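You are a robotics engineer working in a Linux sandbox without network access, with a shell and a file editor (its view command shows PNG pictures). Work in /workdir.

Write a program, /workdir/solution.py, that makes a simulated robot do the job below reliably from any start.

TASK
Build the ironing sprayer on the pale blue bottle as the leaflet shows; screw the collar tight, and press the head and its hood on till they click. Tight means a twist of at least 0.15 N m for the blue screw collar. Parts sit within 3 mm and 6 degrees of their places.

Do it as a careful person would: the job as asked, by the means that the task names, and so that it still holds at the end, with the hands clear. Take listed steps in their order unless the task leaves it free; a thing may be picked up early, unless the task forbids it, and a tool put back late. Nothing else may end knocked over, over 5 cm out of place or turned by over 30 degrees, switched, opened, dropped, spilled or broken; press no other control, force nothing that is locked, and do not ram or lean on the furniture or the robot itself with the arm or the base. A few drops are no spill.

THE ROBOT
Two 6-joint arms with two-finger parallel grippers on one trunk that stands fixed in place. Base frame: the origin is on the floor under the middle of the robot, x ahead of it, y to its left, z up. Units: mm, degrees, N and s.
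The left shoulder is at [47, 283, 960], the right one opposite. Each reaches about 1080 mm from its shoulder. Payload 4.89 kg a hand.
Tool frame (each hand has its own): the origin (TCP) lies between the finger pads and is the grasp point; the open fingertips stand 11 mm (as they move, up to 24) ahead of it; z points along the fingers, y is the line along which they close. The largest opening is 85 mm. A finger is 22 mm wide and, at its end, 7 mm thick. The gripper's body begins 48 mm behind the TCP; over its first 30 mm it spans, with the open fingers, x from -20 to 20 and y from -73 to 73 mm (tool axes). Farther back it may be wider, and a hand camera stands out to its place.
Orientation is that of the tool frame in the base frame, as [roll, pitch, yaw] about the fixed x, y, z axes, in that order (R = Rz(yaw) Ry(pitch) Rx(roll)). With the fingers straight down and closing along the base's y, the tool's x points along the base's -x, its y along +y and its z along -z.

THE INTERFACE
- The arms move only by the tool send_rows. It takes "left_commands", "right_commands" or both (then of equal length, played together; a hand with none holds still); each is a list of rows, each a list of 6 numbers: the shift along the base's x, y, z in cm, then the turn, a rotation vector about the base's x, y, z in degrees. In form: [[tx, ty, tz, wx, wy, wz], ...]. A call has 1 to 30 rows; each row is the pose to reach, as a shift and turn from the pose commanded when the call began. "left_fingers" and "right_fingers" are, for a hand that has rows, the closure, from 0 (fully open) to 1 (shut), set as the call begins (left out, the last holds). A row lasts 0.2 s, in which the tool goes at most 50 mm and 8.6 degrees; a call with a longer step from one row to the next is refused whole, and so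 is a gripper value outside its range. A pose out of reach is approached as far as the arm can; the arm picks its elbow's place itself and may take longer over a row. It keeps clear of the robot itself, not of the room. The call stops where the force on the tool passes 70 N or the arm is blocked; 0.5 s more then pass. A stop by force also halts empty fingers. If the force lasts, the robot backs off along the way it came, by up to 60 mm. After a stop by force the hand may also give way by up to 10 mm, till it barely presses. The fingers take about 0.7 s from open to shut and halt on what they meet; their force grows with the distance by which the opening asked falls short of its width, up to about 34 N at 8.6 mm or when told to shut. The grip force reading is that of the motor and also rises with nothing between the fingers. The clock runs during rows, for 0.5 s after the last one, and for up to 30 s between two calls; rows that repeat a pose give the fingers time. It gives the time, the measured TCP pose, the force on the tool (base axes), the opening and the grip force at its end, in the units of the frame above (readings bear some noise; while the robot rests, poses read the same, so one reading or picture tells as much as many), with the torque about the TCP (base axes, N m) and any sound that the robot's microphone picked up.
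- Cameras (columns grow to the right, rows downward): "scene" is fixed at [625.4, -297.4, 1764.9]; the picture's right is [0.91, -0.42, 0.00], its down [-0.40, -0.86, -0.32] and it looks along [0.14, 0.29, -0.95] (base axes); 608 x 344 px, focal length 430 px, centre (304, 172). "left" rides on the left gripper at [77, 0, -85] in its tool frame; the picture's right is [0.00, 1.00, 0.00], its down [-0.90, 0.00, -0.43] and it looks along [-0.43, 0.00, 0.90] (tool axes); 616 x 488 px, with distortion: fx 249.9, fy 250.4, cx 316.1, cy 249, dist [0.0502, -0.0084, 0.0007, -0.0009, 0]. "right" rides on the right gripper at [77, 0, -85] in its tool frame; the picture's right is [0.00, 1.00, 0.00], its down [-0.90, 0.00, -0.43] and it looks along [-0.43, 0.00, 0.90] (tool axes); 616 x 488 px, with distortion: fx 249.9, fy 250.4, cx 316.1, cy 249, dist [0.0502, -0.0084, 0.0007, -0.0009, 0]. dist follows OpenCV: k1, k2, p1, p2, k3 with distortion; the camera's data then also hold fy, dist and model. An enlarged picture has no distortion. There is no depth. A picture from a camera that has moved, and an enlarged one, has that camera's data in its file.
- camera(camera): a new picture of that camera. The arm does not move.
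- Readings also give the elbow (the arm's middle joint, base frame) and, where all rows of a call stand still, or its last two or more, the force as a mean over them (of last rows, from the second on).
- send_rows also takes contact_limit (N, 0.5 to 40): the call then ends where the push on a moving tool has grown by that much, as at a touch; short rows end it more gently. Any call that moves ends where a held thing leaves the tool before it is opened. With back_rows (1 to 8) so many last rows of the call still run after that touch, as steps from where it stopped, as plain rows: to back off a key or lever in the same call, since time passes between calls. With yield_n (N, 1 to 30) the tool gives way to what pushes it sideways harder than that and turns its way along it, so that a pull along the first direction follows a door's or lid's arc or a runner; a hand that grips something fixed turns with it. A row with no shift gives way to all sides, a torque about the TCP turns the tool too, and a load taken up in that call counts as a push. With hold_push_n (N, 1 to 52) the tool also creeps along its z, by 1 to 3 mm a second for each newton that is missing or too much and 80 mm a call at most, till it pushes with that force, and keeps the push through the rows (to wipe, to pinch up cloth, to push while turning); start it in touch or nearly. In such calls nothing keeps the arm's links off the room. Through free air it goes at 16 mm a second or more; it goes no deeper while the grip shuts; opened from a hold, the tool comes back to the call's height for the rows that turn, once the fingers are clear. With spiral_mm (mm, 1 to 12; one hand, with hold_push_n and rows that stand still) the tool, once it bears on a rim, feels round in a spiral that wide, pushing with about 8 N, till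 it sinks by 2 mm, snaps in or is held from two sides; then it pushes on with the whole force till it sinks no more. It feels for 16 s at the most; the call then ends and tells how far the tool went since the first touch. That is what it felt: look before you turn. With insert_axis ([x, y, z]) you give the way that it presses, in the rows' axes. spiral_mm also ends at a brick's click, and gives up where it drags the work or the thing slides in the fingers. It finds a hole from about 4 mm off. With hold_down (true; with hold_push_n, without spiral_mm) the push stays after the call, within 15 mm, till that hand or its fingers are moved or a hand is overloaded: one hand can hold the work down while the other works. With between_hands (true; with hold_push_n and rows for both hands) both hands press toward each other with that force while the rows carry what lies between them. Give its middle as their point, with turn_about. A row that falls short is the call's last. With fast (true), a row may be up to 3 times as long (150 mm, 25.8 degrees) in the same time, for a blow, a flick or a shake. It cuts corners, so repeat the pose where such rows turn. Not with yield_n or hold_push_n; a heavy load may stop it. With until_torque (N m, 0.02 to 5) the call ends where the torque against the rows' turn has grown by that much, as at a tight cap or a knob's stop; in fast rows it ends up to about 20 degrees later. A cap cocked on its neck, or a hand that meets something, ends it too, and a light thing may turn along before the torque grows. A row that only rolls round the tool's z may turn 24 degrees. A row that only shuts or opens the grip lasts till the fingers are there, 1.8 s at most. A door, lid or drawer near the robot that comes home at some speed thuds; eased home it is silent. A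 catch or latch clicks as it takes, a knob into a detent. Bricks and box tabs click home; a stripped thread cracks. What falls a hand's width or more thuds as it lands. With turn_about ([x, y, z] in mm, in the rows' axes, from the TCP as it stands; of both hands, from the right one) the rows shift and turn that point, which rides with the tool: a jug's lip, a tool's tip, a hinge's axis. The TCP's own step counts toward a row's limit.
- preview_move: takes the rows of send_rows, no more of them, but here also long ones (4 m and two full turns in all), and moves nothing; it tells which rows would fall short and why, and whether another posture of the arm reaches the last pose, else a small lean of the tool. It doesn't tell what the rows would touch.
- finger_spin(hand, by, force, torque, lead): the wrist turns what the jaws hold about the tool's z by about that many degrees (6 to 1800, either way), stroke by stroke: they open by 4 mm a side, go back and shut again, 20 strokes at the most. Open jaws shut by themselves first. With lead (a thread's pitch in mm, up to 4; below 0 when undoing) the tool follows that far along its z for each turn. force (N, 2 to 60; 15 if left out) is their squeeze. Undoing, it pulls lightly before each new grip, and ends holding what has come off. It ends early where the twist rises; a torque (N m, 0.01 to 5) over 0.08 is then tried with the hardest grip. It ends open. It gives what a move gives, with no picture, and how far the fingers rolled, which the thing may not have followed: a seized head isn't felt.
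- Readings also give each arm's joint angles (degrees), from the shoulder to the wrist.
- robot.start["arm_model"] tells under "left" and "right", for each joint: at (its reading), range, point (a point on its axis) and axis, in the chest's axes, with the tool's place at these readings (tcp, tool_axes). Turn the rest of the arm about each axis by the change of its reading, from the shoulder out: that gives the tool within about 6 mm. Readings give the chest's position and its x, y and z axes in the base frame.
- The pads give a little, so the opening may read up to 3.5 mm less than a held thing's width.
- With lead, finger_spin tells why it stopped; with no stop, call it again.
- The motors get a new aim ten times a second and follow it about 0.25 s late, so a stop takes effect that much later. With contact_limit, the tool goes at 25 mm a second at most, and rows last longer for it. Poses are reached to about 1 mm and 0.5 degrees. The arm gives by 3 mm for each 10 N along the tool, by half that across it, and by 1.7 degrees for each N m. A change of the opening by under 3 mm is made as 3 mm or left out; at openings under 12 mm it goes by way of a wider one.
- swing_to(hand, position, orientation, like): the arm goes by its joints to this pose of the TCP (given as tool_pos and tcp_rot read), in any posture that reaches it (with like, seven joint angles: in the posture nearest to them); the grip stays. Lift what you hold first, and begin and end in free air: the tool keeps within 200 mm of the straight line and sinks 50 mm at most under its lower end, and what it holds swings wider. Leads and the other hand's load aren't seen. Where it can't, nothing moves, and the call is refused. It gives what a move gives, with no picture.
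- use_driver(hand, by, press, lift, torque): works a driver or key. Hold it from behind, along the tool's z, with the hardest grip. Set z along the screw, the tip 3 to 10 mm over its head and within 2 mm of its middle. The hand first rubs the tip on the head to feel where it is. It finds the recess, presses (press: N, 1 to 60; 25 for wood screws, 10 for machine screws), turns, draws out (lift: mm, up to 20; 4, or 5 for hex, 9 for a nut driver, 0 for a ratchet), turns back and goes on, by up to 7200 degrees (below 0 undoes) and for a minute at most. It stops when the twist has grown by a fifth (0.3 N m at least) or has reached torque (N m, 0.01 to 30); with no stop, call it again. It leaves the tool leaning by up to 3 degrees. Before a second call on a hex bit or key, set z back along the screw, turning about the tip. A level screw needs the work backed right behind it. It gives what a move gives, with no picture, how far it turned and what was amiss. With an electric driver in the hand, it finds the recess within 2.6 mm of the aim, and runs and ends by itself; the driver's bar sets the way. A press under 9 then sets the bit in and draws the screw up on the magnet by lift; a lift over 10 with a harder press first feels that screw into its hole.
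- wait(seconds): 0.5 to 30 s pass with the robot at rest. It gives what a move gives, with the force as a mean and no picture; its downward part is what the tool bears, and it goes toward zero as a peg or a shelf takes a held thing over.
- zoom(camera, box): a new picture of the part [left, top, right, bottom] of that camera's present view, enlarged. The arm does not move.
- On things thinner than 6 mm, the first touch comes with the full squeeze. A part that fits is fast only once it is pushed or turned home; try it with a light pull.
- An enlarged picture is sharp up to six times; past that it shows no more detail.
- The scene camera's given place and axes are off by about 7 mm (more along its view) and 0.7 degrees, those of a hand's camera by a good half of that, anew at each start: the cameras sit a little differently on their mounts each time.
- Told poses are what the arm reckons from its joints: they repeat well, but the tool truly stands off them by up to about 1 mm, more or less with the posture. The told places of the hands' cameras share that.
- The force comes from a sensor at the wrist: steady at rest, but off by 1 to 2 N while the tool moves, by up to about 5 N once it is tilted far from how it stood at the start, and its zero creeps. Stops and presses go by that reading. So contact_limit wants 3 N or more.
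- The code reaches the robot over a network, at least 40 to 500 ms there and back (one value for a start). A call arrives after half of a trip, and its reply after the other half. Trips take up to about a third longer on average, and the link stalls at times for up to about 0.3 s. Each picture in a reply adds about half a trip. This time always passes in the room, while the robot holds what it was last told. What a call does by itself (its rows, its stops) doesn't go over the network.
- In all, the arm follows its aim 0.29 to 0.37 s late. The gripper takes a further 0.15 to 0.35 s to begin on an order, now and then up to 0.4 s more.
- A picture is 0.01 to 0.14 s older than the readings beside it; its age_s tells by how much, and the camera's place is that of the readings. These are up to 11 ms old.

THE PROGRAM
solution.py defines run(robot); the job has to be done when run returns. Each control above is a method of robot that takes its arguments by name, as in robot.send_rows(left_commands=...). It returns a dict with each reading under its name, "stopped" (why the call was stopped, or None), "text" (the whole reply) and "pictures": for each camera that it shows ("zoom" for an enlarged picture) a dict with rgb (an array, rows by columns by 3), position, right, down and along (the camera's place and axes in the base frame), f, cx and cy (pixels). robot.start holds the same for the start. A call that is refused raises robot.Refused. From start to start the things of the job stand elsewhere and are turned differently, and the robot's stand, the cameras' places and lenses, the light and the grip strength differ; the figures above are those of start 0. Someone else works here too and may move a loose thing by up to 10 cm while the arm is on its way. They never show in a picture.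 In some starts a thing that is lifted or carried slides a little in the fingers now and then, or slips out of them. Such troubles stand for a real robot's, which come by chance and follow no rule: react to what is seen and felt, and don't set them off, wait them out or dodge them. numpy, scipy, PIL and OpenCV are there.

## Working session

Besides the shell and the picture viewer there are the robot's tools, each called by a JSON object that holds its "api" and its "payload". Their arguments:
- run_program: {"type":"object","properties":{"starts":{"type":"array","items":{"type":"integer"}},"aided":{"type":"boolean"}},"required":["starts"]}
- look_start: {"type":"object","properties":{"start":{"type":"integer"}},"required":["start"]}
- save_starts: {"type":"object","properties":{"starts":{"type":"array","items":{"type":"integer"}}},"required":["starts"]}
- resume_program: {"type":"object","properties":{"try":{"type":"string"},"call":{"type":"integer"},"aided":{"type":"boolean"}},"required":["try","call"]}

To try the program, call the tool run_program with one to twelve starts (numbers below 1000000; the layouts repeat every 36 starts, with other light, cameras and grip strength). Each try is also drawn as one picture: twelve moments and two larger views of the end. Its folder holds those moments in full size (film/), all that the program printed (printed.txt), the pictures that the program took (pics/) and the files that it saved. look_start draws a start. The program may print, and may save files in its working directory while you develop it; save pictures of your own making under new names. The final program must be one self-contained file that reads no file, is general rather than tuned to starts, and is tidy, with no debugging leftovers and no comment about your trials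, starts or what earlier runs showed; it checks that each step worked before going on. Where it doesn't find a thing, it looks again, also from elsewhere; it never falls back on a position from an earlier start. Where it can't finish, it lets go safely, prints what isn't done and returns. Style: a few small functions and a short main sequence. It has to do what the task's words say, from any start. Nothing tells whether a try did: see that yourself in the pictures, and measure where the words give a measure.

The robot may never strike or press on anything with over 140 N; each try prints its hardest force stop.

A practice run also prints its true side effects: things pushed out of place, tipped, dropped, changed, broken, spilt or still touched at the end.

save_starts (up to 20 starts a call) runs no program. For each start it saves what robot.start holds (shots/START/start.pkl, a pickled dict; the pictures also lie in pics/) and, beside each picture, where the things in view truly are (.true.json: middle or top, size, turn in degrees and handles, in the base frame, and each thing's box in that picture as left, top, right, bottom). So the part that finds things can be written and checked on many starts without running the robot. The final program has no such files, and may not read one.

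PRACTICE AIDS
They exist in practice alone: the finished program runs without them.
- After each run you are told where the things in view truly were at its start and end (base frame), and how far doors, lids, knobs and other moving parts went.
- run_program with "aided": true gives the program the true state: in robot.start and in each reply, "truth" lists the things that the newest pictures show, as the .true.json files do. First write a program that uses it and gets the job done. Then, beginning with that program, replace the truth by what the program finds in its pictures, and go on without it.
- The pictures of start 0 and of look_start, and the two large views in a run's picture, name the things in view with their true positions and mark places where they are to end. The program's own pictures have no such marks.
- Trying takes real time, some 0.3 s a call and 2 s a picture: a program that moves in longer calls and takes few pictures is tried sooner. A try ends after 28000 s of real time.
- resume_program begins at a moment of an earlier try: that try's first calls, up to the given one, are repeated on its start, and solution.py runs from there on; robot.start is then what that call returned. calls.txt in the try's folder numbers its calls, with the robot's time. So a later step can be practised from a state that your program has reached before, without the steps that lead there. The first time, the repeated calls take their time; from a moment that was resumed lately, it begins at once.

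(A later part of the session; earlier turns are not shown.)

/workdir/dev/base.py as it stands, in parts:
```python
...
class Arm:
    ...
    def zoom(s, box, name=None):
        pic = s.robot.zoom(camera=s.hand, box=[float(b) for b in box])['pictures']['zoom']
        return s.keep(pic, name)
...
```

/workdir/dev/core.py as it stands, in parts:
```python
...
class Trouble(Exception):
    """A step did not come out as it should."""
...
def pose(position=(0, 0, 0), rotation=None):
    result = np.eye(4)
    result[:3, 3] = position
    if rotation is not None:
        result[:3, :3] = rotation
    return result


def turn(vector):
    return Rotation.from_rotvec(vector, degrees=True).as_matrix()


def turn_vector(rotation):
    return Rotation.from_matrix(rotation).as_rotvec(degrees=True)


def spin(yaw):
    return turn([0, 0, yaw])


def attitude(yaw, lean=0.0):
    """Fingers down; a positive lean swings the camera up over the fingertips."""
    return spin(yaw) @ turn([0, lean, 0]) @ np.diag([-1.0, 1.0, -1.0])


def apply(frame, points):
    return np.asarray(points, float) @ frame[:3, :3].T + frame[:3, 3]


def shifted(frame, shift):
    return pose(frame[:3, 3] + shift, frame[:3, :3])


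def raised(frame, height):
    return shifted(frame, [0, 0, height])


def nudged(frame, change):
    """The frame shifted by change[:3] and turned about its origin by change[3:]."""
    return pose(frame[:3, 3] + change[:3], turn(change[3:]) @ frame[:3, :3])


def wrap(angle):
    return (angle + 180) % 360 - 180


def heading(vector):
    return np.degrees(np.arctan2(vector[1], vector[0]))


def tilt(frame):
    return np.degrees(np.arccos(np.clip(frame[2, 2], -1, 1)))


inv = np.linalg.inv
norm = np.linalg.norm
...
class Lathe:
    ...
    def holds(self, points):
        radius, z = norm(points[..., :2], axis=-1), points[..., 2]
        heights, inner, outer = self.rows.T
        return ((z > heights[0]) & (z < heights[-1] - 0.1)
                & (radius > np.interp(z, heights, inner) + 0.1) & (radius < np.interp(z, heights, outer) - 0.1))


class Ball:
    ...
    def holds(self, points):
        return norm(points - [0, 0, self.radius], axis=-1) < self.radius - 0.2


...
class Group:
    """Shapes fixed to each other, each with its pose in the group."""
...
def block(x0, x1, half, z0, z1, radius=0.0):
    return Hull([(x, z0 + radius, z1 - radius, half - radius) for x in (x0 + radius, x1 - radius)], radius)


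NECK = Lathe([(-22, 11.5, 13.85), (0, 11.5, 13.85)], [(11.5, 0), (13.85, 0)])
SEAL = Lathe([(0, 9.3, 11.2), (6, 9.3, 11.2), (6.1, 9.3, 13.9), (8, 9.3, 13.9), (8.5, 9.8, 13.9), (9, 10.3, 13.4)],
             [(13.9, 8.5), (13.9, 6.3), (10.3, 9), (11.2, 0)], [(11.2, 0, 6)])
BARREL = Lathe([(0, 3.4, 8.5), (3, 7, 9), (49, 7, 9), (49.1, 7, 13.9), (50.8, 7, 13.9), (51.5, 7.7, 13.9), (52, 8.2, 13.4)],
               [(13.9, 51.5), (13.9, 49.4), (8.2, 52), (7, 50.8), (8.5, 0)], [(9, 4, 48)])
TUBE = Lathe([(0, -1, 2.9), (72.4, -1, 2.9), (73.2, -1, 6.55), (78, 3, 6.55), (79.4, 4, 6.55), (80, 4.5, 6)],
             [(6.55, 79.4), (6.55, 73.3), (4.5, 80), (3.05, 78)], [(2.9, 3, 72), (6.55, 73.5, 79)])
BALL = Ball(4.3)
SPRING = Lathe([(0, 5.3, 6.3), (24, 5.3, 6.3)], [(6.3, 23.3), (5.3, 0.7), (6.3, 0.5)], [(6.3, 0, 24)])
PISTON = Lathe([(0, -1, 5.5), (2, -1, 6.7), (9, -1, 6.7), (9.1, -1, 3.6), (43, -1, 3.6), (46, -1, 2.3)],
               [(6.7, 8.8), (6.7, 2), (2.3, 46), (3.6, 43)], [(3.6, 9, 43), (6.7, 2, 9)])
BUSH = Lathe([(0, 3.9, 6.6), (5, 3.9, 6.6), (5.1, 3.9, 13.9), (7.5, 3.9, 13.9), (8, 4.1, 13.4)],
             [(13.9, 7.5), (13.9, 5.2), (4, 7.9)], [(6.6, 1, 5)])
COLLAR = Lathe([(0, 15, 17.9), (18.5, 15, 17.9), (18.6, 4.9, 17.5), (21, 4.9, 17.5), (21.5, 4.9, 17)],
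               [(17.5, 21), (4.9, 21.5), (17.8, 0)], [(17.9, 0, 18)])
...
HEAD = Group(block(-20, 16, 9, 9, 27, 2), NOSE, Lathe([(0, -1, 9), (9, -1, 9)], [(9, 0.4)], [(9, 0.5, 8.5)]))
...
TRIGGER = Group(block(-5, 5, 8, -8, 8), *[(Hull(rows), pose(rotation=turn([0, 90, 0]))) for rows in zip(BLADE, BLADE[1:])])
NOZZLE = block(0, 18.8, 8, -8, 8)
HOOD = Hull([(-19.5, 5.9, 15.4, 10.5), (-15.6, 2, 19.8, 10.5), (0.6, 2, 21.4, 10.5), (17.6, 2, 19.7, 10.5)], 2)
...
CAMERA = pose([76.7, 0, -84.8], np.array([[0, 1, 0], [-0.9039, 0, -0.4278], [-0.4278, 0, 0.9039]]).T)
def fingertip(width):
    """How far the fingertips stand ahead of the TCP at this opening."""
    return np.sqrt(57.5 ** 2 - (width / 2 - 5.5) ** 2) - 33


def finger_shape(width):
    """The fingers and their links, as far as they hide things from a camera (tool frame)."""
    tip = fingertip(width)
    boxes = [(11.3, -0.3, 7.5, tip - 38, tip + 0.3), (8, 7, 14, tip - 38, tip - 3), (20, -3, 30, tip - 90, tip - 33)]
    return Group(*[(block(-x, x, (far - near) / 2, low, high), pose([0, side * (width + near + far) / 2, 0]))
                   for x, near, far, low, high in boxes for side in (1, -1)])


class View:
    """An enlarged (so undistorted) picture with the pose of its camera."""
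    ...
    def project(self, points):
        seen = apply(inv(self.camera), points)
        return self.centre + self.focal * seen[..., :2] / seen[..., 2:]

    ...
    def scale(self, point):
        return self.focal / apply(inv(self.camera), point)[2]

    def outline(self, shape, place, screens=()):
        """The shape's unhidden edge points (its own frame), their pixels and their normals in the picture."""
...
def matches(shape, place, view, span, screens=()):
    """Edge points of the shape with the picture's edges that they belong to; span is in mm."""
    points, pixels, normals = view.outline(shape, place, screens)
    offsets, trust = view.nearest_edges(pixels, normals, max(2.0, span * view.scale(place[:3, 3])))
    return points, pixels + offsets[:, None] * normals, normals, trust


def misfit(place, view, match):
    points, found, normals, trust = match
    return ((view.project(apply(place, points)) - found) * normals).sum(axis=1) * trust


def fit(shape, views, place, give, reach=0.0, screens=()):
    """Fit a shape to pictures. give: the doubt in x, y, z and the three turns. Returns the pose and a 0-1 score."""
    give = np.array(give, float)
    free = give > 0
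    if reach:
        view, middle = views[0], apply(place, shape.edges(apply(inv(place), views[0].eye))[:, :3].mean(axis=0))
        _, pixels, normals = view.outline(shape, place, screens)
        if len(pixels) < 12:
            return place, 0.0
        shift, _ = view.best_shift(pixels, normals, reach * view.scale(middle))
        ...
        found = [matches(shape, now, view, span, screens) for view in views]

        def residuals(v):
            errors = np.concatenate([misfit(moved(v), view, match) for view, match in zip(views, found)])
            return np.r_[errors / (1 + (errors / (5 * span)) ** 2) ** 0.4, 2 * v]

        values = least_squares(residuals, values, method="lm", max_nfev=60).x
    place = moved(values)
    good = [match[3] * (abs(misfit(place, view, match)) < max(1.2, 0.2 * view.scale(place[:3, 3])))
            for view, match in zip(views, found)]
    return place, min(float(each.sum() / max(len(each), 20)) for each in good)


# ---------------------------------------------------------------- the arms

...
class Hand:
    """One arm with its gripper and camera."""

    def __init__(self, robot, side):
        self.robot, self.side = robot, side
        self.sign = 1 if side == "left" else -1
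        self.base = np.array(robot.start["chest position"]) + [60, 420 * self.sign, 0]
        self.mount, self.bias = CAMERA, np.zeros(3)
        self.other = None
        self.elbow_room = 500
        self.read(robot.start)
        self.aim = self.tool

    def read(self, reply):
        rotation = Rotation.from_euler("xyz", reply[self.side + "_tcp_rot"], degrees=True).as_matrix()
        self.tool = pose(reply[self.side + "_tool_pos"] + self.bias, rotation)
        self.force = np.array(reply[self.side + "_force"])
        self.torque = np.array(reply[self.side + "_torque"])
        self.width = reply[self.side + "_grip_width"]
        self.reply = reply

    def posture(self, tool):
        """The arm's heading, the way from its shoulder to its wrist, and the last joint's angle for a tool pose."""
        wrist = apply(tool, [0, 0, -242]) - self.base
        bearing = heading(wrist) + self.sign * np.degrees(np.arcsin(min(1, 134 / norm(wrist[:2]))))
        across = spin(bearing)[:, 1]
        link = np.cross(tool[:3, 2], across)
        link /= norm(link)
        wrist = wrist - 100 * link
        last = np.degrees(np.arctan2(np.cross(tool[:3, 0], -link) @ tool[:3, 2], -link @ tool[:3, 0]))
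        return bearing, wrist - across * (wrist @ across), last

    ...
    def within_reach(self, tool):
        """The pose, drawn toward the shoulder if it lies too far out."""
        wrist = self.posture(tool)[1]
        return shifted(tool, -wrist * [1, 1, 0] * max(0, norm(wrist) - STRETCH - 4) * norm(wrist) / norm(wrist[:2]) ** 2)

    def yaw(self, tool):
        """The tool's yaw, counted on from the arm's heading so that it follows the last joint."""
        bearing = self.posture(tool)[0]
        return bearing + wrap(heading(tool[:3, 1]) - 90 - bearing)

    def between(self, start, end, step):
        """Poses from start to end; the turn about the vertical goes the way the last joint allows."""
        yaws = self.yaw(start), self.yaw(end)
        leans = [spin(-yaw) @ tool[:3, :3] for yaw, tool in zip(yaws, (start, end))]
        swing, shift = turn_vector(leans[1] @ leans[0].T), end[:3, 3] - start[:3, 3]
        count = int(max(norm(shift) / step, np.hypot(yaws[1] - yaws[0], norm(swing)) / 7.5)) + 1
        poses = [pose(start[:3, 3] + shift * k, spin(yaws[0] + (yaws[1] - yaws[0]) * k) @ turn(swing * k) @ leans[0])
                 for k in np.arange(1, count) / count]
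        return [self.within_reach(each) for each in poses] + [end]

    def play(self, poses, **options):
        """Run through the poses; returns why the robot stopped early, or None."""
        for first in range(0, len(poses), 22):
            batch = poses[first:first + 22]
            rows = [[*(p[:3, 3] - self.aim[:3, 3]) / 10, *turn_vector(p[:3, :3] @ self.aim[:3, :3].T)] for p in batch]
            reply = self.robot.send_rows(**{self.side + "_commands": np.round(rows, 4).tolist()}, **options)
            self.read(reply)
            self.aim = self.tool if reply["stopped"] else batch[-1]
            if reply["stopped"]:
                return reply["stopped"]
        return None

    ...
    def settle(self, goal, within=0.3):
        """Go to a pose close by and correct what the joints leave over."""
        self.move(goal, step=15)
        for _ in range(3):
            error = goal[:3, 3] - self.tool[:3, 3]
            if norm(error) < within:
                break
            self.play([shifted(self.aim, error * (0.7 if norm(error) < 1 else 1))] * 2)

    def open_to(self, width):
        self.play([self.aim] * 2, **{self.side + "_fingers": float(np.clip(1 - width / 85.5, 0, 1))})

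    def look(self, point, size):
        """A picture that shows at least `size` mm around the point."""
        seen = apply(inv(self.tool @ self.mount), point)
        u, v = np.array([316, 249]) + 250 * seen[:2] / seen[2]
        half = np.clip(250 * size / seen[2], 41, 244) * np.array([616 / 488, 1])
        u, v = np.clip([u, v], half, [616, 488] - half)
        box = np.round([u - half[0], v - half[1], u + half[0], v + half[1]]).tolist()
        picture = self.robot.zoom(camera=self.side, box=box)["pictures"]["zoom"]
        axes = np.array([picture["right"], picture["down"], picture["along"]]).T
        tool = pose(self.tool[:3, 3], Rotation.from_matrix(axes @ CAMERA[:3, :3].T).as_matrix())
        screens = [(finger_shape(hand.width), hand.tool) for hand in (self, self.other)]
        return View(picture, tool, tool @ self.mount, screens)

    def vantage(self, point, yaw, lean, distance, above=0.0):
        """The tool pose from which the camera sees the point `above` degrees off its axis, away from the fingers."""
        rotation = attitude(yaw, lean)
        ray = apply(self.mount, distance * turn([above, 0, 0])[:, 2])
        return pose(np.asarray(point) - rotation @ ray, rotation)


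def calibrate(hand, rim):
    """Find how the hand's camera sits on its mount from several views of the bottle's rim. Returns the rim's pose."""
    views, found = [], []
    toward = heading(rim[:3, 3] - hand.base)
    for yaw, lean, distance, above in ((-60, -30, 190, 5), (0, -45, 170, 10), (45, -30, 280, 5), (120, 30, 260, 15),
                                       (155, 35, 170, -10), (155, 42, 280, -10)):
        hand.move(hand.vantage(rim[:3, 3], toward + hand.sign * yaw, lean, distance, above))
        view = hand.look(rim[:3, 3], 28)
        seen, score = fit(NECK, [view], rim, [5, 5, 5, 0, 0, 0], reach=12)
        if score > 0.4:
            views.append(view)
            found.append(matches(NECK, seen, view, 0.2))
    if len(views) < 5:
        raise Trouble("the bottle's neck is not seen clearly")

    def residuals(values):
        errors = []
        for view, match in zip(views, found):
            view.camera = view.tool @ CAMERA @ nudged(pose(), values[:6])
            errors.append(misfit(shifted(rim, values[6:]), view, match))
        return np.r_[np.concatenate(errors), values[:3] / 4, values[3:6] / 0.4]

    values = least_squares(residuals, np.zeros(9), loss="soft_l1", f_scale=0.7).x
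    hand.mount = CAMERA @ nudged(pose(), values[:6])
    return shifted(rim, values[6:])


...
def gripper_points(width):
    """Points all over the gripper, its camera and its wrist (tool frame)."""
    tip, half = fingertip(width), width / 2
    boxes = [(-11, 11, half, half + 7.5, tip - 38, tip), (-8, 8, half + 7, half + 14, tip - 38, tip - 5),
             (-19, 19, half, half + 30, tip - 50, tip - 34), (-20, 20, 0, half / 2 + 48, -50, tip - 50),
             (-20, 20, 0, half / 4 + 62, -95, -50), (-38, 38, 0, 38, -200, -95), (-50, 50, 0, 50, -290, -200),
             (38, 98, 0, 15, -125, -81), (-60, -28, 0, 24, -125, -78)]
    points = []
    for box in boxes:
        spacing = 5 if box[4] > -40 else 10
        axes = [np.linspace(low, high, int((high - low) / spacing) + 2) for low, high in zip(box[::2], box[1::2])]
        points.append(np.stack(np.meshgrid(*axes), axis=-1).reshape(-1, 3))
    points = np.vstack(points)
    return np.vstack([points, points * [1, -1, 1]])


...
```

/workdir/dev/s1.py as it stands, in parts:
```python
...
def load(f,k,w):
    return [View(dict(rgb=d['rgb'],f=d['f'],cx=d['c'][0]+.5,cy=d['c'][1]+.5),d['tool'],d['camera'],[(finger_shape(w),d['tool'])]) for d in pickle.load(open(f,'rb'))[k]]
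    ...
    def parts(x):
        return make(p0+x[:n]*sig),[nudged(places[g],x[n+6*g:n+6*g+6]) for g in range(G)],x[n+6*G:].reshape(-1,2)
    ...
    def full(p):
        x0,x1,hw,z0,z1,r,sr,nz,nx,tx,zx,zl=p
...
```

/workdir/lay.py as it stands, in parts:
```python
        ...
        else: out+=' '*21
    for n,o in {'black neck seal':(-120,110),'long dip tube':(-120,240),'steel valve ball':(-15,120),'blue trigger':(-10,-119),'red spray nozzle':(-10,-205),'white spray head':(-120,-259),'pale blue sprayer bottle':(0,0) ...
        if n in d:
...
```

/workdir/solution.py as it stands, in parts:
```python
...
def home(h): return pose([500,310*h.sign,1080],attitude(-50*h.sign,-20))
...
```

View /tmp/m.png

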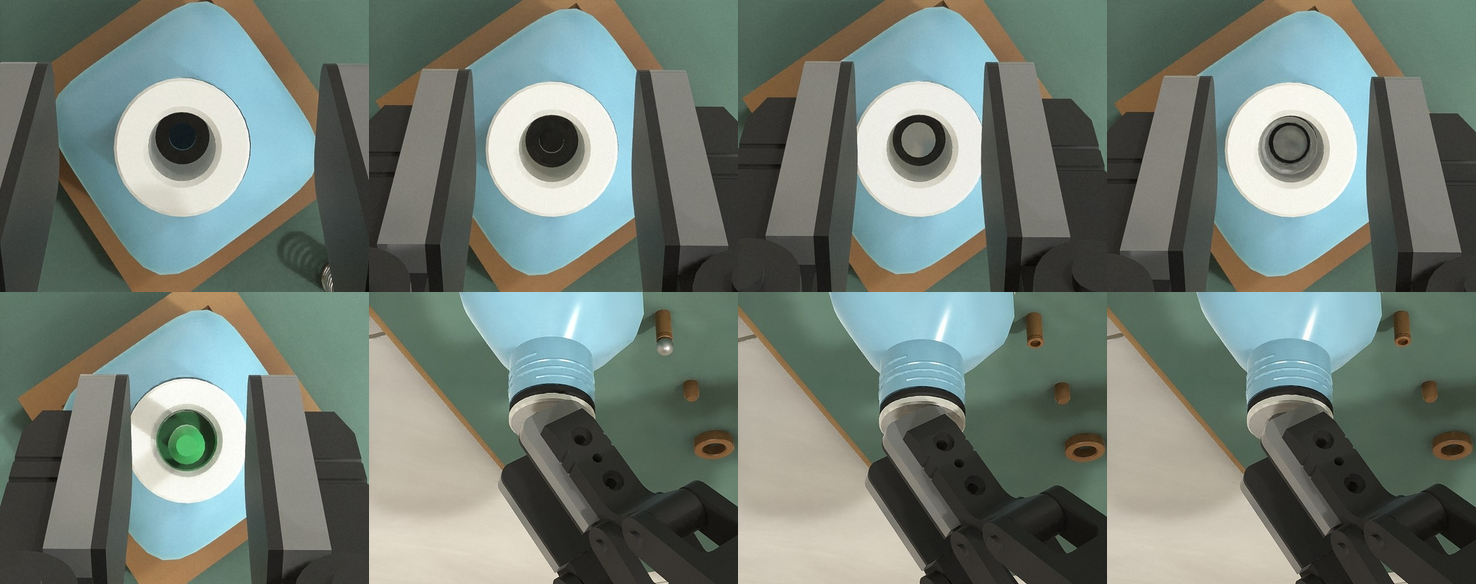

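```bash
cd /workdir && python - <<'E'
s=open('dev/core.py').read()
a=s.index('# ---------------------------------------------------------------- the arms')
head=s[:a]
head=head.replace('''    good = [match[3] * (abs(misfit(place, view, match)) < max(1.2, 0.2 * view.scale(place[:3, 3])))
            for view, match in zip(views, found)]
    return place, min(float(each.sum() / max(len(each), 20)) for each in good)
''','''    good = np.concatenate([match[3] * (abs(misfit(place, view, match)) < max(1.2, 0.25 * view.scale(place[:3, 3])))
                           for view, match in zip(views, found)])
    return place, float(good.sum() / max(len(good), 20))
''')
open('dev/a.py','w').write(head)
E
cat > dev/b.py <<'E'
# ---------------------------------------------------------------- the arms

STRETCH = 803


class Hand:
    """One arm with its gripper and camera."""

    def __init__(self, robot, side):
        self.robot, self.side = robot, side
        self.sign = 1 if side == "left" else -1
        self.base = np.array(robot.start["chest position"]) + [60, 420 * self.sign, 0]
        self.parking = pose([460, 350 * self.sign, 1110], attitude(-40 * self.sign, -15))
        self.mount, self.bias = CAMERA, np.zeros(3)
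        self.other, self.elbow_room = None, 480
        self.read(robot.start)
        self.aim = self.tool

    def read(self, reply):
        rotation = Rotation.from_euler("xyz", reply[self.side + "_tcp_rot"], degrees=True).as_matrix()
        self.tool = pose(reply[self.side + "_tool_pos"] + self.bias, rotation)
        self.twist = reply[self.side + "_torque"][2]
        self.width = reply[self.side + "_grip_width"]
        self.text = reply["text"]

    def posture(self, tool):
        """The arm's heading, the way from its shoulder to its wrist, and the last joint's angle for a tool pose."""
        wrist = apply(tool, [0, 0, -242]) - self.base
        bearing = heading(wrist) + self.sign * np.degrees(np.arcsin(min(1, 134 / norm(wrist[:2]))))
        across = spin(bearing)[:, 1]
        link = np.cross(tool[:3, 2], across)
        link /= norm(link)
        wrist = wrist - 100 * link
        last = np.degrees(np.arctan2(np.cross(tool[:3, 0], -link) @ tool[:3, 2], -link @ tool[:3, 0]))
        return bearing, wrist - across * (wrist @ across), last

    def reaches(self, tool):
        _, wrist, last = self.posture(tool)
        return norm(wrist) < STRETCH and abs(last) < 169 and self.sign * (self.base + wrist)[1] < self.elbow_room

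    def within_reach(self, tool):
        """The pose, drawn toward the shoulder if it lies too far out."""
        wrist = self.posture(tool)[1]
        return shifted(tool, -wrist * [1, 1, 0] * max(0, norm(wrist) - STRETCH - 4) * norm(wrist) / norm(wrist[:2]) ** 2)

    def yaw(self, tool):
        """The tool's yaw, counted on from the arm's heading so that it follows the last joint."""
        bearing = self.posture(tool)[0]
        return bearing + wrap(heading(tool[:3, 1]) - 90 - bearing)

    def between(self, start, end, step):
        """Poses from start to end; the turn about the vertical goes the way the last joint allows."""
        yaws = self.yaw(start), self.yaw(end)
        leans = [spin(-yaw) @ tool[:3, :3] for yaw, tool in zip(yaws, (start, end))]
        swing, shift = turn_vector(leans[1] @ leans[0].T), end[:3, 3] - start[:3, 3]
        count = int(max(norm(shift) / step, np.hypot(yaws[1] - yaws[0], norm(swing)) / 7.5)) + 1
        poses = [self.within_reach(pose(start[:3, 3] + shift * k, spin(yaws[0] + (yaws[1] - yaws[0]) * k) @ turn(swing * k) @ leans[0]))
                 for k in np.arange(1, count + 1) / count]
        longest = max(norm(a[:3, 3] - b[:3, 3]) for a, b in zip([start] + poses, poses))
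        return poses if longest < 48 or step < 3 else self.between(start, end, step * 0.7)

    def play(self, poses, **options):
        """Run through the poses. Returns whether a limit among the options ended the move."""
        for first in range(0, len(poses), 22):
            batch = poses[first:first + 22]
            rows = [[*(p[:3, 3] - self.aim[:3, 3]) / 10, *turn_vector(p[:3, :3] @ self.aim[:3, :3].T)] for p in batch]
            reply = self.robot.send_rows(**{self.side + "_commands": np.round(rows, 4).tolist()}, **options)
            self.read(reply)
            stop = reply["stopped"]
            self.aim = self.tool if stop or "out of reach" in self.text else batch[-1]
            if stop and "asked" not in stop:
                raise Trouble(stop)
            if stop:
                return True
        return False

    def move(self, *goals, step=36.0, **options):
        poses = [self.aim]
        for goal in goals:
            poses += self.between(poses[-1], self.within_reach(goal), step)
        return self.play(poses[1:] + poses[-1:], **options)

    def travel(self, goal, height=1000):
        """Go to a pose by way of the free air above the board."""
        self.move(*[raised(each, max(0, height - each[2, 3])) for each in (self.aim, goal)], goal)

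    def park(self):
        if norm(self.aim - self.parking) > 1:
            self.travel(self.parking, 1030)

    def settle(self, goal):
        """Go to a pose close by and correct what the joints leave over."""
        self.move(goal, step=15)
        for _ in range(2):
            error = np.r_[goal[:3, 3] - self.tool[:3, 3], turn_vector(goal[:3, :3] @ self.tool[:3, :3].T)]
            if norm(error[:3]) < 0.4 and norm(error[3:]) < 0.5:
                break
            self.play([nudged(self.aim, 0.8 * error)] * 2)

    def glide(self, goal, **options):
        """Move slowly from a settled pose, keeping its correction."""
        return self.move(shifted(self.aim, goal[:3, 3] - self.tool[:3, 3]), step=3, **options)

    def open_to(self, width):
        self.play([self.aim] * 2, **{self.side + "_fingers": float(np.clip(1 - width / 85.5, 0, 1))})

    def look(self, point, size):
        """A picture that shows at least `size` mm around the point."""
        seen = apply(inv(self.tool @ self.mount), point)
        u, v = np.array([316, 249]) + 250 * seen[:2] / seen[2]
        half = np.clip(250 * size / seen[2], 41, 244) * np.array([616 / 488, 1])
        u, v = np.clip([u, v], half, [616, 488] - half)
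        box = np.round([u - half[0], v - half[1], u + half[0], v + half[1]]).tolist()
        picture = self.robot.zoom(camera=self.side, box=box)["pictures"]["zoom"]
        axes = np.array([picture["right"], picture["down"], picture["along"]]).T
        tool = pose(self.tool[:3, 3], Rotation.from_matrix(axes @ CAMERA[:3, :3].T).as_matrix())
        screens = [(finger_shape(hand.width), hand.tool) for hand in (self, self.other)]
        return View(picture, tool, tool @ self.mount, screens)

    def look_with_both(self, point, size):
        return [self.look(point, size), self.other.look(point, size)]

    def vantage(self, point, yaw, lean, distance, above=0.0):
        """The tool pose from which the camera sees the point `above` degrees off its axis, away from the fingers."""
        rotation = attitude(yaw, lean)
        ray = apply(self.mount, distance * turn([above, 0, 0])[:, 2])
        return pose(np.asarray(point) - rotation @ ray, rotation)

    def toward(self, frame):
        return heading(frame[:3, 3] - self.base)

    def watch(self, rim, work_heading):
        """Stand off to the side of the other hand, which points along work_heading, and face the bottle's top."""
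        self.travel(self.vantage(apply(rim, [0, 0, 25]), work_heading - 95 * self.sign, -42, 285), 1030)


def calibrate(hand, rim):
    """Find how the hand's camera sits on its mount from several views of the bottle's rim. Returns the rim's pose."""
    views, values = [], np.zeros(9)
    for yaw, lean, distance, above in ((-45, -38, 190, 5), (0, -45, 170, 10), (45, -35, 280, 5), (130, 38, 260, 10),
                                       (155, 35, 170, -10), (155, 42, 280, -10)):
        hand.move(hand.vantage(rim[:3, 3], hand.toward(rim) + hand.sign * yaw, lean, distance, above))
        views.append(hand.look(rim[:3, 3], 32))

    def residuals(values):
        for view in views:
            view.camera = view.tool @ CAMERA @ nudged(pose(), values[:6])
        errors = [misfit(shifted(rim, values[6:]), view, match) for view, match in found]
        return np.r_[np.concatenate(errors), values[:3] / 4, values[3:6] / 0.4]

    for doubt, reach, fewest in ((5, 15, 3), (2, 4, 4), (1, 0, 5)):
        fits = [fit(NECK, [view], shifted(rim, values[6:]), [doubt] * 3 + [0] * 3, reach) for view in views]
        found = [(view, matches(NECK, seen, view, 0.2)) for view, (seen, score) in zip(views, fits) if score > 0.65]
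        if len(found) < fewest:
            raise Trouble("the bottle's neck is not seen clearly")
        values = least_squares(residuals, values, loss="soft_l1", f_scale=0.7).x
        residuals(values)
    hand.mount = CAMERA @ nudged(pose(), values[:6])
    return shifted(rim, values[6:])


def gripper_points(width):
    """Points all over the gripper, its camera and its wrist (tool frame)."""
    tip, half = fingertip(width), width / 2
    boxes = [(-11, 11, half, half + 7.5, tip - 38, tip), (-8, 8, half + 7, half + 14, tip - 38, tip - 5),
             (-19, 19, half, half + 30, tip - 50, tip - 34), (-20, 20, 0, half / 2 + 48, -50, tip - 50),
             (-20, 20, 0, half / 4 + 62, -95, -50), (-38, 38, 0, 38, -200, -95), (-50, 50, 0, 50, -290, -200),
             (38, 98, 0, 15, -125, -81), (-60, -28, 0, 24, -125, -78)]
    points = []
    for box in boxes:
        spacing = 4 if box[4] > -40 else 9
        axes = [np.linspace(low, high, int((high - low) / spacing) + 2) for low, high in zip(box[::2], box[1::2])]
        points.append(np.stack(np.meshgrid(*axes), axis=-1).reshape(-1, 3))
    points = np.vstack(points)
    return np.vstack([points, points * [1, -1, 1]])


# ---------------------------------------------------------------- the parts and their board

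MAT_HEIGHT = 762.0
RIM_HEIGHT = 124.5
ROD_TOP = 36.5
NOSE_HEADING = 88.5

# Hues as log(red / green) and log(blue / green), taken against the mat's own.
HUES = {"mat": (0, 0), "grey": (0.19, 0.04), "wood": (0.42, -0.22), "wood's edge": (0.2, -0.12), "pale": (-0.07, 0.17),
        "blue": (-0.2, 0.42), "green": (-0.42, -0.3), "red": (0.95, -0.06), "yellow": (0.34, -0.8)}

# The board's woodwork and the bottle, about the bottle's axis: x, y, half side, corner radius, top.
FIXTURES = [(0, 0, 39, 0, 28), (0, 0, 17, 12, 85), (0, 0, 0, 29, 102), (0, 0, 0, 16, 125), (-120, 110, 0, 11, 14),
            (-120, 175, 0, 15, 23), (-120, 240, 0, 8.5, 40), (-15, 120, 0, 4, 15), (-15, 185, 0, 4, 11),
            (-15, 250, 0, 11, 6), (-120, -110, 0, 6, 13), (-120, -269, 0, 8, 24), (-10, -137.5, 9, 0, 76), (-10, -205, 9, 0, 14)]
POST = block(-23.5, -5.5, 9, -63, 12.5)


def pad_grip(point, width, yaw, lean, pad=(-11, 0)):
    """The tool pose that lays a spot of the pads (across the finger, back from its tip) on a point."""
    rotation = attitude(yaw, lean)
    return pose(np.asarray(point) - rotation @ [pad[0], 0, fingertip(width) - pad[1]], rotation)


def low_grips(width, contact, aheads):
    """Grips on a round part that reach down to a given height of it; the first is the best."""
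    grips = []
    for ahead in aheads:
        for lean in (35, 45):
            slope = np.tan(np.radians(lean))
            grips.append(pad_grip([-ahead, 0, contact - max(ahead / slope, -ahead * slope)], width, 180, lean))
    return [pose(rotation=spin(0)) @ grip for grip in grips]


class Part:
    """stand: its holder on the board; seat: its place on the rim, or on the head for the head's own parts."""

    def __init__(self, name, shape, hue, shade, stand, seat, width, squeeze, grips):
        self.name, self.shape, self.hue, self.shade = name, shape, hue, shade
        self.stand, self.seat = pose(stand, spin(90)), pose(seat)
        self.width, self.squeeze, self.grips = width, squeeze, grips
        self.round = isinstance(shape, (Lathe, Ball))
        grid = np.mgrid[-25:45:0.9, -18.2:18:0.9, -48:82:1.3].reshape(3, -1).T
        inside = grid[shape.holds(grid)]
        self.cloud = inside[np.random.default_rng(0).permutation(len(inside))[:2500]]
        self.low, self.high = inside.min(axis=0), inside.max(axis=0)
        self.middle, self.size = (self.low + self.high) / 2, norm(self.high - self.low) / 2


DARK, ANY, LIGHT = (-3, -0.25), (-3, 3), (0.1, 3)
seal = Part("seal", SEAL, "grey", DARK, (-120, 110, 8), (0, 0, -6), 27.8, 3, low_grips(27.8, 5, [1.8, -3]))
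barrel = Part("barrel", BARREL, "grey", LIGHT, (-120, 175, 0), (0, 0, -46), 27.8, 3, low_grips(27.8, 48.1, [1.8, -5]))
tube = Part("dip tube", TUBE, "grey", LIGHT, (-120, 240, 0), (0, 0, -113.5), 13.1, 3, low_grips(13.1, 72.7, [2.6, -5]))
ball = Part("ball", BALL, "grey", ANY, (-15, 120, 15.7), (0, 0, -36.8), 8.6, 3, low_grips(8.6, 2.1, [1.5]))
spring = Part("spring", SPRING, "grey", ANY, (-15, 185, 0), (0, 0, -33.5), 12.6, 3, low_grips(12.6, 17.3, [3, -4, -10]))
piston = Part("piston", PISTON, "green", ANY, (-15, 250, 0), (0, 0, -9.5), 7.2, 3, low_grips(7.2, 36.7, [4, -4, -10]))
bush = Part("bush", BUSH, "yellow", ANY, (-120, -110, 8), (0, 0, 1), 27.8, 3, low_grips(27.8, 4.1, [1.8, -2]))
collar = Part("collar", COLLAR, "blue", ANY, (-120, -185, 0), (0, 0, -9.5), 35.8, 3, low_grips(35.8, 9, [2, -6]))
head = Part("head", HEAD, "grey", LIGHT, (-120, -269, 14), (0, 0, 25.5), 18, 8, [pad_grip([0, 0, 18.3], 18, 180, 45, (0, 9))])
trigger = Part("trigger", TRIGGER, "blue", ANY, (-10, -123.5, 63.5), (21.2, 0, 17.8), 16, 6, [pad_grip([7.5, 0, 0.9], 16, 180, 45)])
nozzle = Part("nozzle", NOZZLE, "red", ANY, (-10, -214.4, 22), (26.3, 0, 17.8), 16, 6, [pad_grip([13.5, 0, -4], 16, 180, 45)])
hood = Part("hood", HOOD, "blue", ANY, (-10, -290, 0), (-4, 0, 8), 25, 8, [pad_grip([-1, 0, 15], 25, 180, 45, (0, 9))])
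PARTS = [seal, barrel, tube, ball, spring, piston, bush, collar, head, trigger, nozzle, hood]


class Ground:
    """A height map of what stands on the board, to tell how much room a gripper or a part has."""

    def __init__(self, board, points):
        self.board = board
        heights = np.full((800, 1400), -50, "f4")
        np.maximum.at(heights, self.cells(points), points[:, 2])
        discs = {gap: cv2.getStructuringElement(cv2.MORPH_ELLIPSE, (2 * gap + 3,) * 2) for gap in (1, 2, 3, 5, 8)}
        self.levels = {gap: np.maximum(cv2.dilate(heights, disc) + gap, 0.8) for gap, disc in discs.items()}

    @staticmethod
    def cells(points):
        return tuple(np.clip(np.rint(points[:, :2]).astype(int) + [500, 700], 0, [799, 1399]).T)

    def room(self, frame, points):
        points = apply(inv(self.board) @ frame, points)
        cells = self.cells(points)
        return max([gap for gap, heights in self.levels.items() if (points[:, 2] > heights[cells]).all()], default=0)


class Bench:
    """The two arms, the board (origin under the bottle's axis) and where each part was last seen."""

    def __init__(self, robot):
        self.left, self.right = self.hands = Hand(robot, "left"), Hand(robot, "right")
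        self.left.other, self.right.other = self.right, self.left
        self.board, self.places, self.mounted = None, {}, []

    @property
    def rim(self):
        return raised(self.board, RIM_HEIGHT)

    def nearer_hand(self, frame):
        return self.left if apply(inv(self.board), frame[:3, 3])[1] > -20 else self.right

    def on_stand(self, part):
        return norm((self.places[part] - self.board @ part.stand)[:3, 3]) < 5

    def ground(self, but):
        """Everything but one part and the holder that it sits on."""
        grid = np.mgrid[-40:41, -40:41].reshape(2, -1).T
        points = [apply(inv(self.board) @ place, part.cloud) for part, place in self.places.items() if part is not but]
        for x, y, half, radius, top in FIXTURES:
            if not (self.on_stand(but) and norm(but.stand[:2, 3] - [x, y]) < 20):
                inside = grid[norm(np.maximum(abs(grid) - half, 0), axis=1) <= radius]
                points.append(np.c_[inside + [x, y], np.full(len(inside), top)])
        return Ground(self.board, np.vstack(points))

    def stack(self):
        """The neck with what shows of the round parts on it."""
        shown = [part for part in self.mounted if part in (seal, barrel, piston, bush, collar)]
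        return Group(NECK, *[(part.shape, part.seat) for part in shown])


# ---------------------------------------------------------------- finding things

def mat_pixels(view):
    red, green, blue = cv2.GaussianBlur(view.image, (0, 0), 1.5).transpose(2, 0, 1)
    mask = (2 * green - red - blue > 0.16) & (green - red > 0.03) & (green - blue > 0.03)
    _, labels, stats, _ = cv2.connectedComponentsWithStats(cv2.morphologyEx(mask.astype("u1"), cv2.MORPH_OPEN, np.ones((5, 5))))
    return np.isin(labels, 1 + np.flatnonzero(stats[1:, 4] > 0.1 * stats[1:, 4].max(initial=0)))


def find_board(bench):
    """Find the green mat, then the bottle on it, and set both cameras and arms by the bottle's rim."""
    for x, y in ((800, 60), (720, 0), (880, 120)):
        points = []
        for hand in bench.hands:
            spot = [x, y + 220 * hand.sign, MAT_HEIGHT]
            hand.move(hand.vantage(spot, 0, -5, 520, 15))
            view = hand.look(spot, 1000)
            points += view.point(np.argwhere(mat_pixels(view))[::7, ::-1], MAT_HEIGHT)[:, :2].tolist()
        middle, sides, angle = cv2.minAreaRect(np.float32(points or [[0, 0]]))
        if abs(np.sort(sides) - [335, 895]).max() > 35:
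            continue
        rim = pose([*middle, MAT_HEIGHT], spin((angle + 45) % 90 - 45)) @ pose([45, 0, RIM_HEIGHT])
        bench.left.elbow_room = rim[1, 3] + 490
        try:
            bench.right.park()
            rim = calibrate(bench.left, rim)
            bench.left.park()
            bench.right.bias += (rim - calibrate(bench.right, rim))[:3, 3]
            bench.right.park()
        except Trouble:
            continue
        bench.board = raised(rim, -RIM_HEIGHT)
        return
    raise Trouble("the bottle was not found")


def patches(view, board):
    """Patches on the mat that are not of its colour: (hue, shade, mask)."""
    colour = view.image - np.median(view.image[mat_pixels(view)], axis=0)
    nearest = norm((colour[..., ::2] - colour[..., 1:2])[:, :, None] - np.array([*HUES.values()]), axis=-1).argmin(axis=-1)
    floor = apply(inv(board), view.point(np.mgrid[:616, :488].T, board[2, 3]))
    on_mat = (abs(floor[..., :2] + [45, 0]) < [168, 448]).all(axis=-1)
    for index, hue in enumerate(HUES):
        if any(part.hue == hue for part in PARTS):
            mask = cv2.morphologyEx(((nearest == index) & on_mat).astype("u1"), cv2.MORPH_OPEN, np.ones((3, 3)))
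            count, labels, stats, _ = cv2.connectedComponentsWithStats(mask)
            for label in range(1, count):
                if 20 < stats[label, 4] < 9000:
                    yield hue, colour[labels == label].mean(), np.argwhere(labels == label)[:, ::-1]


def silhouette(view, part, place):
    """The pixels that a part covers."""
    pixels = np.rint(view.project(apply(place, part.cloud))).astype(int)
    corner = pixels.min(axis=0) - 4
    mask = np.zeros(pixels.max(axis=0) - corner + 5, "u1")
    mask[tuple((pixels - corner).T)] = 1
    return np.argwhere(cv2.morphologyEx(mask, cv2.MORPH_CLOSE, np.ones((4, 4)))) + corner


def overlap(pixels, others):
    shared = len(np.intersect1d(pixels @ [1, 4096], others @ [1, 4096], assume_unique=True))
    return shared / (len(pixels) + len(others) - shared)


def resting_poses(part, board):
    """The ways a part can rest on the mat, as poses over the board's origin."""
    yaws = [0] if part.round else range(0, 360, 15)
    return [board @ pose([0, 0, -part.low[2] * (part in (trigger, nozzle))], spin(yaw)) for yaw in yaws]


def sightings(view, found, part, board):
    """Poses in which the part would explain one of the patches, as (merit, pose), the best first."""
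    ranked = []
    for hue, shade, pixels in found:
        if hue == part.hue and part.shade[0] < shade < part.shade[1]:
            ranked.append((1.4 * overlap(silhouette(view, part, board @ part.stand), pixels), board @ part.stand))
            for place in resting_poses(part, board):
                height = apply(place, part.middle)[2]
                middle = view.point(pixels.mean(axis=0), height)
                place = shifted(place, middle - apply(place, part.middle))
                place = shifted(place, middle - view.point(silhouette(view, part, place).mean(axis=0), height))
                ranked.append((overlap(silhouette(view, part, place), pixels), place))
    return sorted([each for each in ranked if each[0] > 0.45], key=lambda each: -each[0])


def survey(bench, hand, wanted=None, shift=(0, 0)):
    """Look over the hand's half of the board and note where the loose parts are. Returns the wanted part's sightings."""
    spot = apply(bench.board, [-55, 200 * hand.sign, 0])
    hand.other.park()
    hand.travel(shifted(hand.vantage(spot, 0, -10, 400, 15), [shift[0], shift[1] * hand.sign, 0]), 1030)
    view = hand.look(spot, 205)
    found = list(patches(view, bench.board))
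    seen = {part: sightings(view, found, part, bench.board) for part in PARTS if part not in bench.mounted}
    for part, ranked in seen.items():
        if ranked and ranked[0][0] > 0.55:
            bench.places[part] = ranked[0][1]
    return seen.get(wanted)


def give_on_board(part):
    return [3, 3, 0, 0, 0, 0 if part.round else 5]


def inspect(hand, part, places):
    """Decide between poses of a part by a close look from its side. Returns the best with its score."""
    middle, across = apply(places[0], part.middle), heading(places[0][:3, 1])
    yaw = hand.toward(places[0]) + (across - hand.toward(places[0]) + 90) % 180 - 90
    hand.travel(hand.vantage(middle, yaw, -12, 270))
    view = hand.look(middle, part.size + 10)
    return max([fit(part.shape, [view], place, give_on_board(part), 5) for place in places], key=lambda each: each[1])


def find(bench, part):
    """Look for a part, from other places too if need be, and note its pose."""
    first = bench.nearer_hand(bench.places.get(part, bench.board @ part.stand))
    for shift in ((0, 0), (110, -120), (-40, 60)):
        for hand in (first, first.other):
            ranked = survey(bench, hand, part, shift)
            places = [place for merit, place in ranked[:6] if merit > ranked[0][0] - 0.12]
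            if places:
                bench.places[part], score = inspect(hand, part, places) if len(places) > 1 else (places[0], 1)
                if score > 0.4:
                    return
    raise Trouble(f"the {part.name} was not found")


# ---------------------------------------------------------------- picking up

def over_bottle(bench, hand, part, grip, height):
    """The pose of a round part on the bottle's axis, turned so that the hand reaches it best."""
    yaw = hand.toward(bench.rim) + 175 * hand.sign - (heading(grip[:3, 1]) - 90)
    return pose(apply(bench.rim, [0, 0, height]), spin(yaw))


def best_grip(bench, part, hands, grips, usable):
    """The hand and the grip with the most room, of those that reach the part and pass the test `usable`."""
    ground, place, options = bench.ground(part), bench.places[part], []
    points = np.vstack([gripper_points(part.width), gripper_points(part.width + 9)])
    for hand in hands:
        for rank, grip in enumerate(grips):
            if usable(hand, grip):
                for yaw in range(0, 360, 6) if part.round else [0]:
                    tool = place @ pose(rotation=spin(yaw)) @ grip
                    wrist = apply(tool, [0, 0, -200])
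                    if hand.reaches(tool) and hand.reaches(raised(tool, 45)) and norm(wrist - hand.other.parking[:3, 3]) > 300:
                        room = ground.room(tool, points)
                        awkward = abs(hand.yaw(tool) - hand.toward(place) - 175 * hand.sign) / 200
                        merit = room - 0.8 * rank - awkward - 1.5 * (hand is not hands[0])
                        options += [(merit, hand, grip, inv(place) @ tool)] * (room > 0)
    return max(options, key=lambda option: option[0])[1:] if options else None


def take(bench, hand, part, grip):
    """Close in on a part, grip it and lift it. Returns its pose in the tool's frame."""
    place, pegged = bench.places[part], part is trigger and bench.on_stand(part)
    hand.other.park()
    hand.open_to(part.width + 22)
    hand.travel(raised(place @ grip, 42))
    view = hand.look(apply(place, part.middle), min(part.size + 6, 34))
    place, score = fit(Group(TRIGGER, POST) if pegged else part.shape, [view], place, give_on_board(part), 6)
    if score < 0.4:
        raise Trouble(f"the {part.name} is not where it was seen")
    hand.open_to(part.width + 9)
    hand.settle(raised(place @ grip, 30))
    if hand.glide(place @ grip, contact_limit=5):
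        raise Trouble(f"the fingers met something beside the {part.name}")
    hand.settle(place @ grip)
    hand.open_to(part.width - part.squeeze)
    held = inv(hand.tool) @ place
    check_hold(hand, part)
    if pegged:
        hand.move(shifted(hand.aim, 16 * place[:3, 0]), step=3)
    hand.move(raised(hand.aim, 45), step=12)
    check_hold(hand, part)
    return held


def check_hold(hand, part):
    if abs(hand.width + 0.2 - part.width) > 1.6:
        raise Trouble(f"the {part.name} is not in the fingers as it should be")


def measure_held(hand, part, held, screens=()):
    """See with both cameras how the part sits in the fingers by now."""
    check_hold(hand, part)
    views = hand.look_with_both(apply(hand.tool @ held, part.middle), part.size + 6)
    give = [2, 2, 2] + [0 if part is ball else 2] * 2 + [0 if part.round else 2]
    place, score = fit(part.shape, views, hand.tool @ held, give, 4, screens)
    if score < 0.3:
        raise Trouble(f"the {part.name} is not seen in the fingers")
    return inv(hand.tool) @ place


def free_spot(bench, part, hand):
    """An empty spot on the hand's side of the mat, near the arm."""
    ground, grid = bench.ground(part), np.mgrid[-1:1.01:0.05, -1:1.01:0.05].reshape(2, -1).T
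    disc = np.c_[grid[norm(grid, axis=1) <= 1], np.ones((norm(grid, axis=1) <= 1).sum())]
    spots = [bench.board @ pose([x, y * hand.sign, 0]) for x in range(-170, 0, 20) for y in range(130, 400, 20)]
    spots.sort(key=lambda spot: norm(spot[:2, 3] - bench.board[:2, 3] + [140, -240 * hand.sign]))
    for radius in (65, 45, 30):
        for spot in spots:
            if ground.room(spot, disc * [radius, radius, 2]):
                return spot
    raise Trouble("there is no free spot on the mat")


def shift_aside(bench, part):
    """Set a part that cannot be gripped as needed down in the open, turned the way that suits."""
    first = bench.nearer_hand(bench.places[part])
    point = [part.middle[0], 0, max(part.high[2] - 9, 5)]
    grips = [pad_grip(point, part.width, yaw, lean, (0, 4)) for lean in (0, 20, -20, 35, -35) for yaw in (0, 180)]
    choice = best_grip(bench, part, (first, first.other), grips, lambda hand, grip: True)
    if not choice:
        raise Trouble(f"there is no room to grip the {part.name}")
    hand, _, grip = choice
    spot, ground = free_spot(bench, part, hand), bench.ground(part)
    goals = [spot @ pose(rotation=spin(yaw)) for yaw in sorted(range(-180, 180, 10), key=lambda yaw: abs(yaw - 50))]
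    goals = [goal for goal in goals if hand.reaches(goal @ grip) and ground.room(goal @ grip, gripper_points(part.width + 12))]
    if not goals:
        raise Trouble(f"there is no room to set the {part.name} down")
    held = take(bench, hand, part, grip)
    hand.travel(raised(goals[0] @ inv(held), 15))
    hand.glide(raised(goals[0] @ inv(held), -1), contact_limit=3)
    hand.open_to(part.width + 12)
    hand.move(raised(hand.aim, 50))
    bench.places[part] = goals[0]


def pick(bench, part, hands, usable=lambda hand, grip: True):
    """Find a part and take it in one of its working grips. Returns the hand, the grip and the part's pose in the tool."""
    find(bench, part)
    for _ in range(3):
        choice = best_grip(bench, part, hands or sorted(bench.hands, key=lambda hand: hand is not bench.nearer_hand(bench.places[part])), part.grips, usable)
        if choice:
            hand, grip, turned = choice
            return hand, grip, take(bench, hand, part, turned) @ turned @ inv(grip)
        shift_aside(bench, part)
    raise Trouble(f"the {part.name} cannot be gripped")


# ---------------------------------------------------------------- the steps

def find_axis(bench, hand, screens):
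    """Where the bottle's top is just now, by the hand's own camera."""
    view = hand.look(apply(bench.rim, [0, 0, 15 * (piston in bench.mounted)]), 27)
    rim, score = fit(bench.stack(), [view], bench.rim, [2, 2, 0, 0, 0, 0], 4, screens)
    if score < 0.3:
        raise Trouble("the bottle's top is not seen")
    return rim[:3, 3] - bench.rim[:3, 3]


def stack_heights(bench):
    """Over the rim: the top of the pile of flanges, and the highest point of all."""
    flat = 6 if barrel in bench.mounted else 3 * (seal in bench.mounted)
    return flat, ROD_TOP if piston in bench.mounted else flat


def seen_seated(bench, hand, part):
    """Whether a round part lies in its place, by both cameras."""
    seat, screens = bench.rim @ part.seat, [(bench.stack(), bench.rim)]
    if part in (tube, ball, spring):
        view = hand.look(bench.rim[:3, 3], 16)
        fit(part.shape, [view], seat, [1, 1, 0, 0, 0, 0], 0, screens)
        return fit(BARREL, [view], bench.rim @ barrel.seat, [1, 1, 0, 0, 0, 0], 3)[1] > 0.6
    seat = bench.rim if part is collar else seat
    views = hand.look_with_both(apply(seat, [0, 0, part.high[2] - 6]), 26)
    place, score = fit(part.shape, views, seat, [1, 1, 2, 2, 2, 0], 3, screens)
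    return score > 0.35 and abs(place[2, 3] - seat[2, 3]) < 2 + (part is collar) and tilt(place) < 5


def lower_in(bench, part):
    """Bring a round part over the neck, lower it as far as the fingers can go, and let it sink home."""
    flat, highest = stack_heights(bench)
    hand, grip, held = pick(bench, part, None, lambda hand, grip: hand.reaches(over_bottle(bench, hand, part, grip, highest + 10) @ grip))
    above = over_bottle(bench, hand, part, grip, highest + 4)
    fingers = apply(grip, gripper_points(part.width))[:, 2].min()
    depth = -3 if part is collar else max(flat + 1 - fingers, part.seat[2, 3] - 1)
    hand.travel(above @ pose([-38, 0, 6]) @ inv(held))
    hand.other.watch(bench.rim, heading(above[:3, 0]))
    for _ in range(3):
        offset = find_axis(bench, hand, [(part.shape, hand.tool @ held)])
        held = measure_held(hand, part, held, [(bench.stack(), bench.rim)])
        start = shifted(above, offset) @ inv(held)
        hand.move(raised(start, 6))
        hand.settle(start)
        hand.glide(raised(start, depth - highest - 4), contact_limit=3.5)
        if (hand.tool @ held)[2, 3] < bench.rim[2, 3] + depth + 2.5 + 3 * (part is collar):
            break
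        hand.move(raised(start, 6), above @ pose([-38, 0, 6]) @ inv(held), step=10)
    else:
        raise Trouble(f"the {part.name} does not go in")
    check_hold(hand, part)
    hand.open_to(part.width + 10)
    hand.move(raised(hand.aim, 45), step=15)
    if not seen_seated(bench, hand, part):
        raise Trouble(f"the {part.name} is not seen in its place")
    bench.places[part] = bench.rim @ part.seat


def screw_collar(bench):
    """Turn the collar stroke by stroke until the fingers slip on it with well over the twist asked for."""
    hand = min(bench.hands, key=lambda hand: norm((bench.rim[:3, 3] - hand.base)[:2]))
    toward, height = hand.toward(bench.rim), 0.0

    def at(yaw, height):
        return pose(apply(bench.rim, [0, 0, height + 28.5]), attitude(toward + yaw, -35))

    sweep = next(yaw for yaw in (45, 40, 35, 30, 20) if yaw == 20 or hand.reaches(at(yaw, 20)) and hand.reaches(at(-yaw, 20)))
    hand.other.watch(bench.rim, toward - 10 * hand.sign)
    hand.open_to(48)
    hand.travel(at(sweep, 30))
    for stroke in range(30):
        if stroke % 3 == 0:
            view = hand.other.look(apply(bench.rim, [0, 0, height + 10]), 30)
            seen, score = fit(COLLAR, [view], raised(bench.rim, height), [0.4, 0.4, 2, 1, 1, 0], 3)
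            height = seen[2, 3] - bench.rim[2, 3] if score > 0.5 else height
        hand.settle(at(sweep, height))
        hand.open_to(collar.width - 6.5)
        check_hold(hand, collar)
        lower = max(height - sweep / 60, collar.seat[2, 3])
        hand.move(at(-sweep, lower))
        twist = hand.twist
        hand.open_to(46)
        height = lower
        if twist - hand.twist > 0.22:
            break
    else:
        raise Trouble("the collar does not get tight")
    hand.move(raised(hand.aim, 45), step=15)
    seen, score = fit(COLLAR, hand.look_with_both(bench.rim[:3, 3], 30), bench.rim @ collar.seat, [1, 1, 2, 2, 2, 0], 3)
    if score < 0.4 or abs(seen[2, 3] - bench.rim[2, 3] - collar.seat[2, 3]) > 2.5:
        raise Trouble("the collar is stuck before it is down")


def working_heading(bench):
    """The heading for the nose, as near the leaflet's as the right arm's reach allows."""
    for yaw in np.arange(NOSE_HEADING, 30, -3.0):
        place = pose(apply(bench.rim, head.seat[:3, 3]), spin(yaw))
        if bench.right.reaches(place @ pose([46, 0, 18]) @ nozzle.grips[0]) and bench.right.reaches(place @ pose([50, 0, 18]) @ trigger.grips[0]):
            break
    return yaw


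def press_till_click(hand, depth):
    """Press down on what the hand holds; ease off again. Returns whether it clicked."""
    start = hand.tool
    hand.move(shifted(hand.aim, -depth), step=2, contact_limit=26)
    clicked = "snap" in hand.text
    hand.move(pose(hand.tool[:3, 3] + [0, 0, 1], start[:3, :3]), step=4)
    return clicked


def press_head(bench):
    hand, grip, held = pick(bench, head, [bench.right])
    above = pose(apply(bench.rim, [0, 0, ROD_TOP + 4]), spin(working_heading(bench)))
    hand.travel(above @ pose([-65, 0, 6]) @ inv(held), 1010)
    hand.other.watch(bench.rim, heading(above[:3, 0]))
    for _ in range(3):
        offset = find_axis(bench, hand, [(HEAD, hand.tool @ held)])
        held = measure_held(hand, head, held, [(bench.stack(), bench.rim)])
        start = shifted(above, offset) @ inv(held)
        hand.move(raised(start, 6))
        hand.settle(start)
        if press_till_click(hand, np.array([0, 0, 36])):
            break
        hand.move(raised(start, 6), above @ pose([-65, 0, 6]) @ inv(held), step=10)
    else:
        raise Trouble("the head does not click on")
    hand.open_to(head.width + 14)
    hand.move(raised(hand.aim, 40), step=15)
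    bench.places[head] = pose(apply(bench.rim, head.seat[:3, 3]), above[:3, :3])
    if abs(measure_head(bench, hand)[2, 3] - bench.rim[2, 3] - head.seat[2, 3]) > 2.5:
        raise Trouble("the head does not sit right")


def head_group(bench):
    return Group(HEAD, *[(part.shape, part.seat) for part in (trigger, nozzle, hood) if part in bench.mounted])


def measure_head(bench, hand, screens=(), views=None):
    """Where the head, which can swivel and nod, is just now."""
    place = bench.places[head]
    views = views or hand.look_with_both(apply(place, [10, 0, 16]), 42)
    place, score = fit(head_group(bench), views, place, [1.5, 1.5, 1, 2, 2, 4], 3, screens)
    if score < 0.3:
        raise Trouble("the head is not seen")
    bench.places[head] = place
    return place


def seat_error(bench, hand, part):
    """How far, in the head's axes, one of the head's parts is off its place."""
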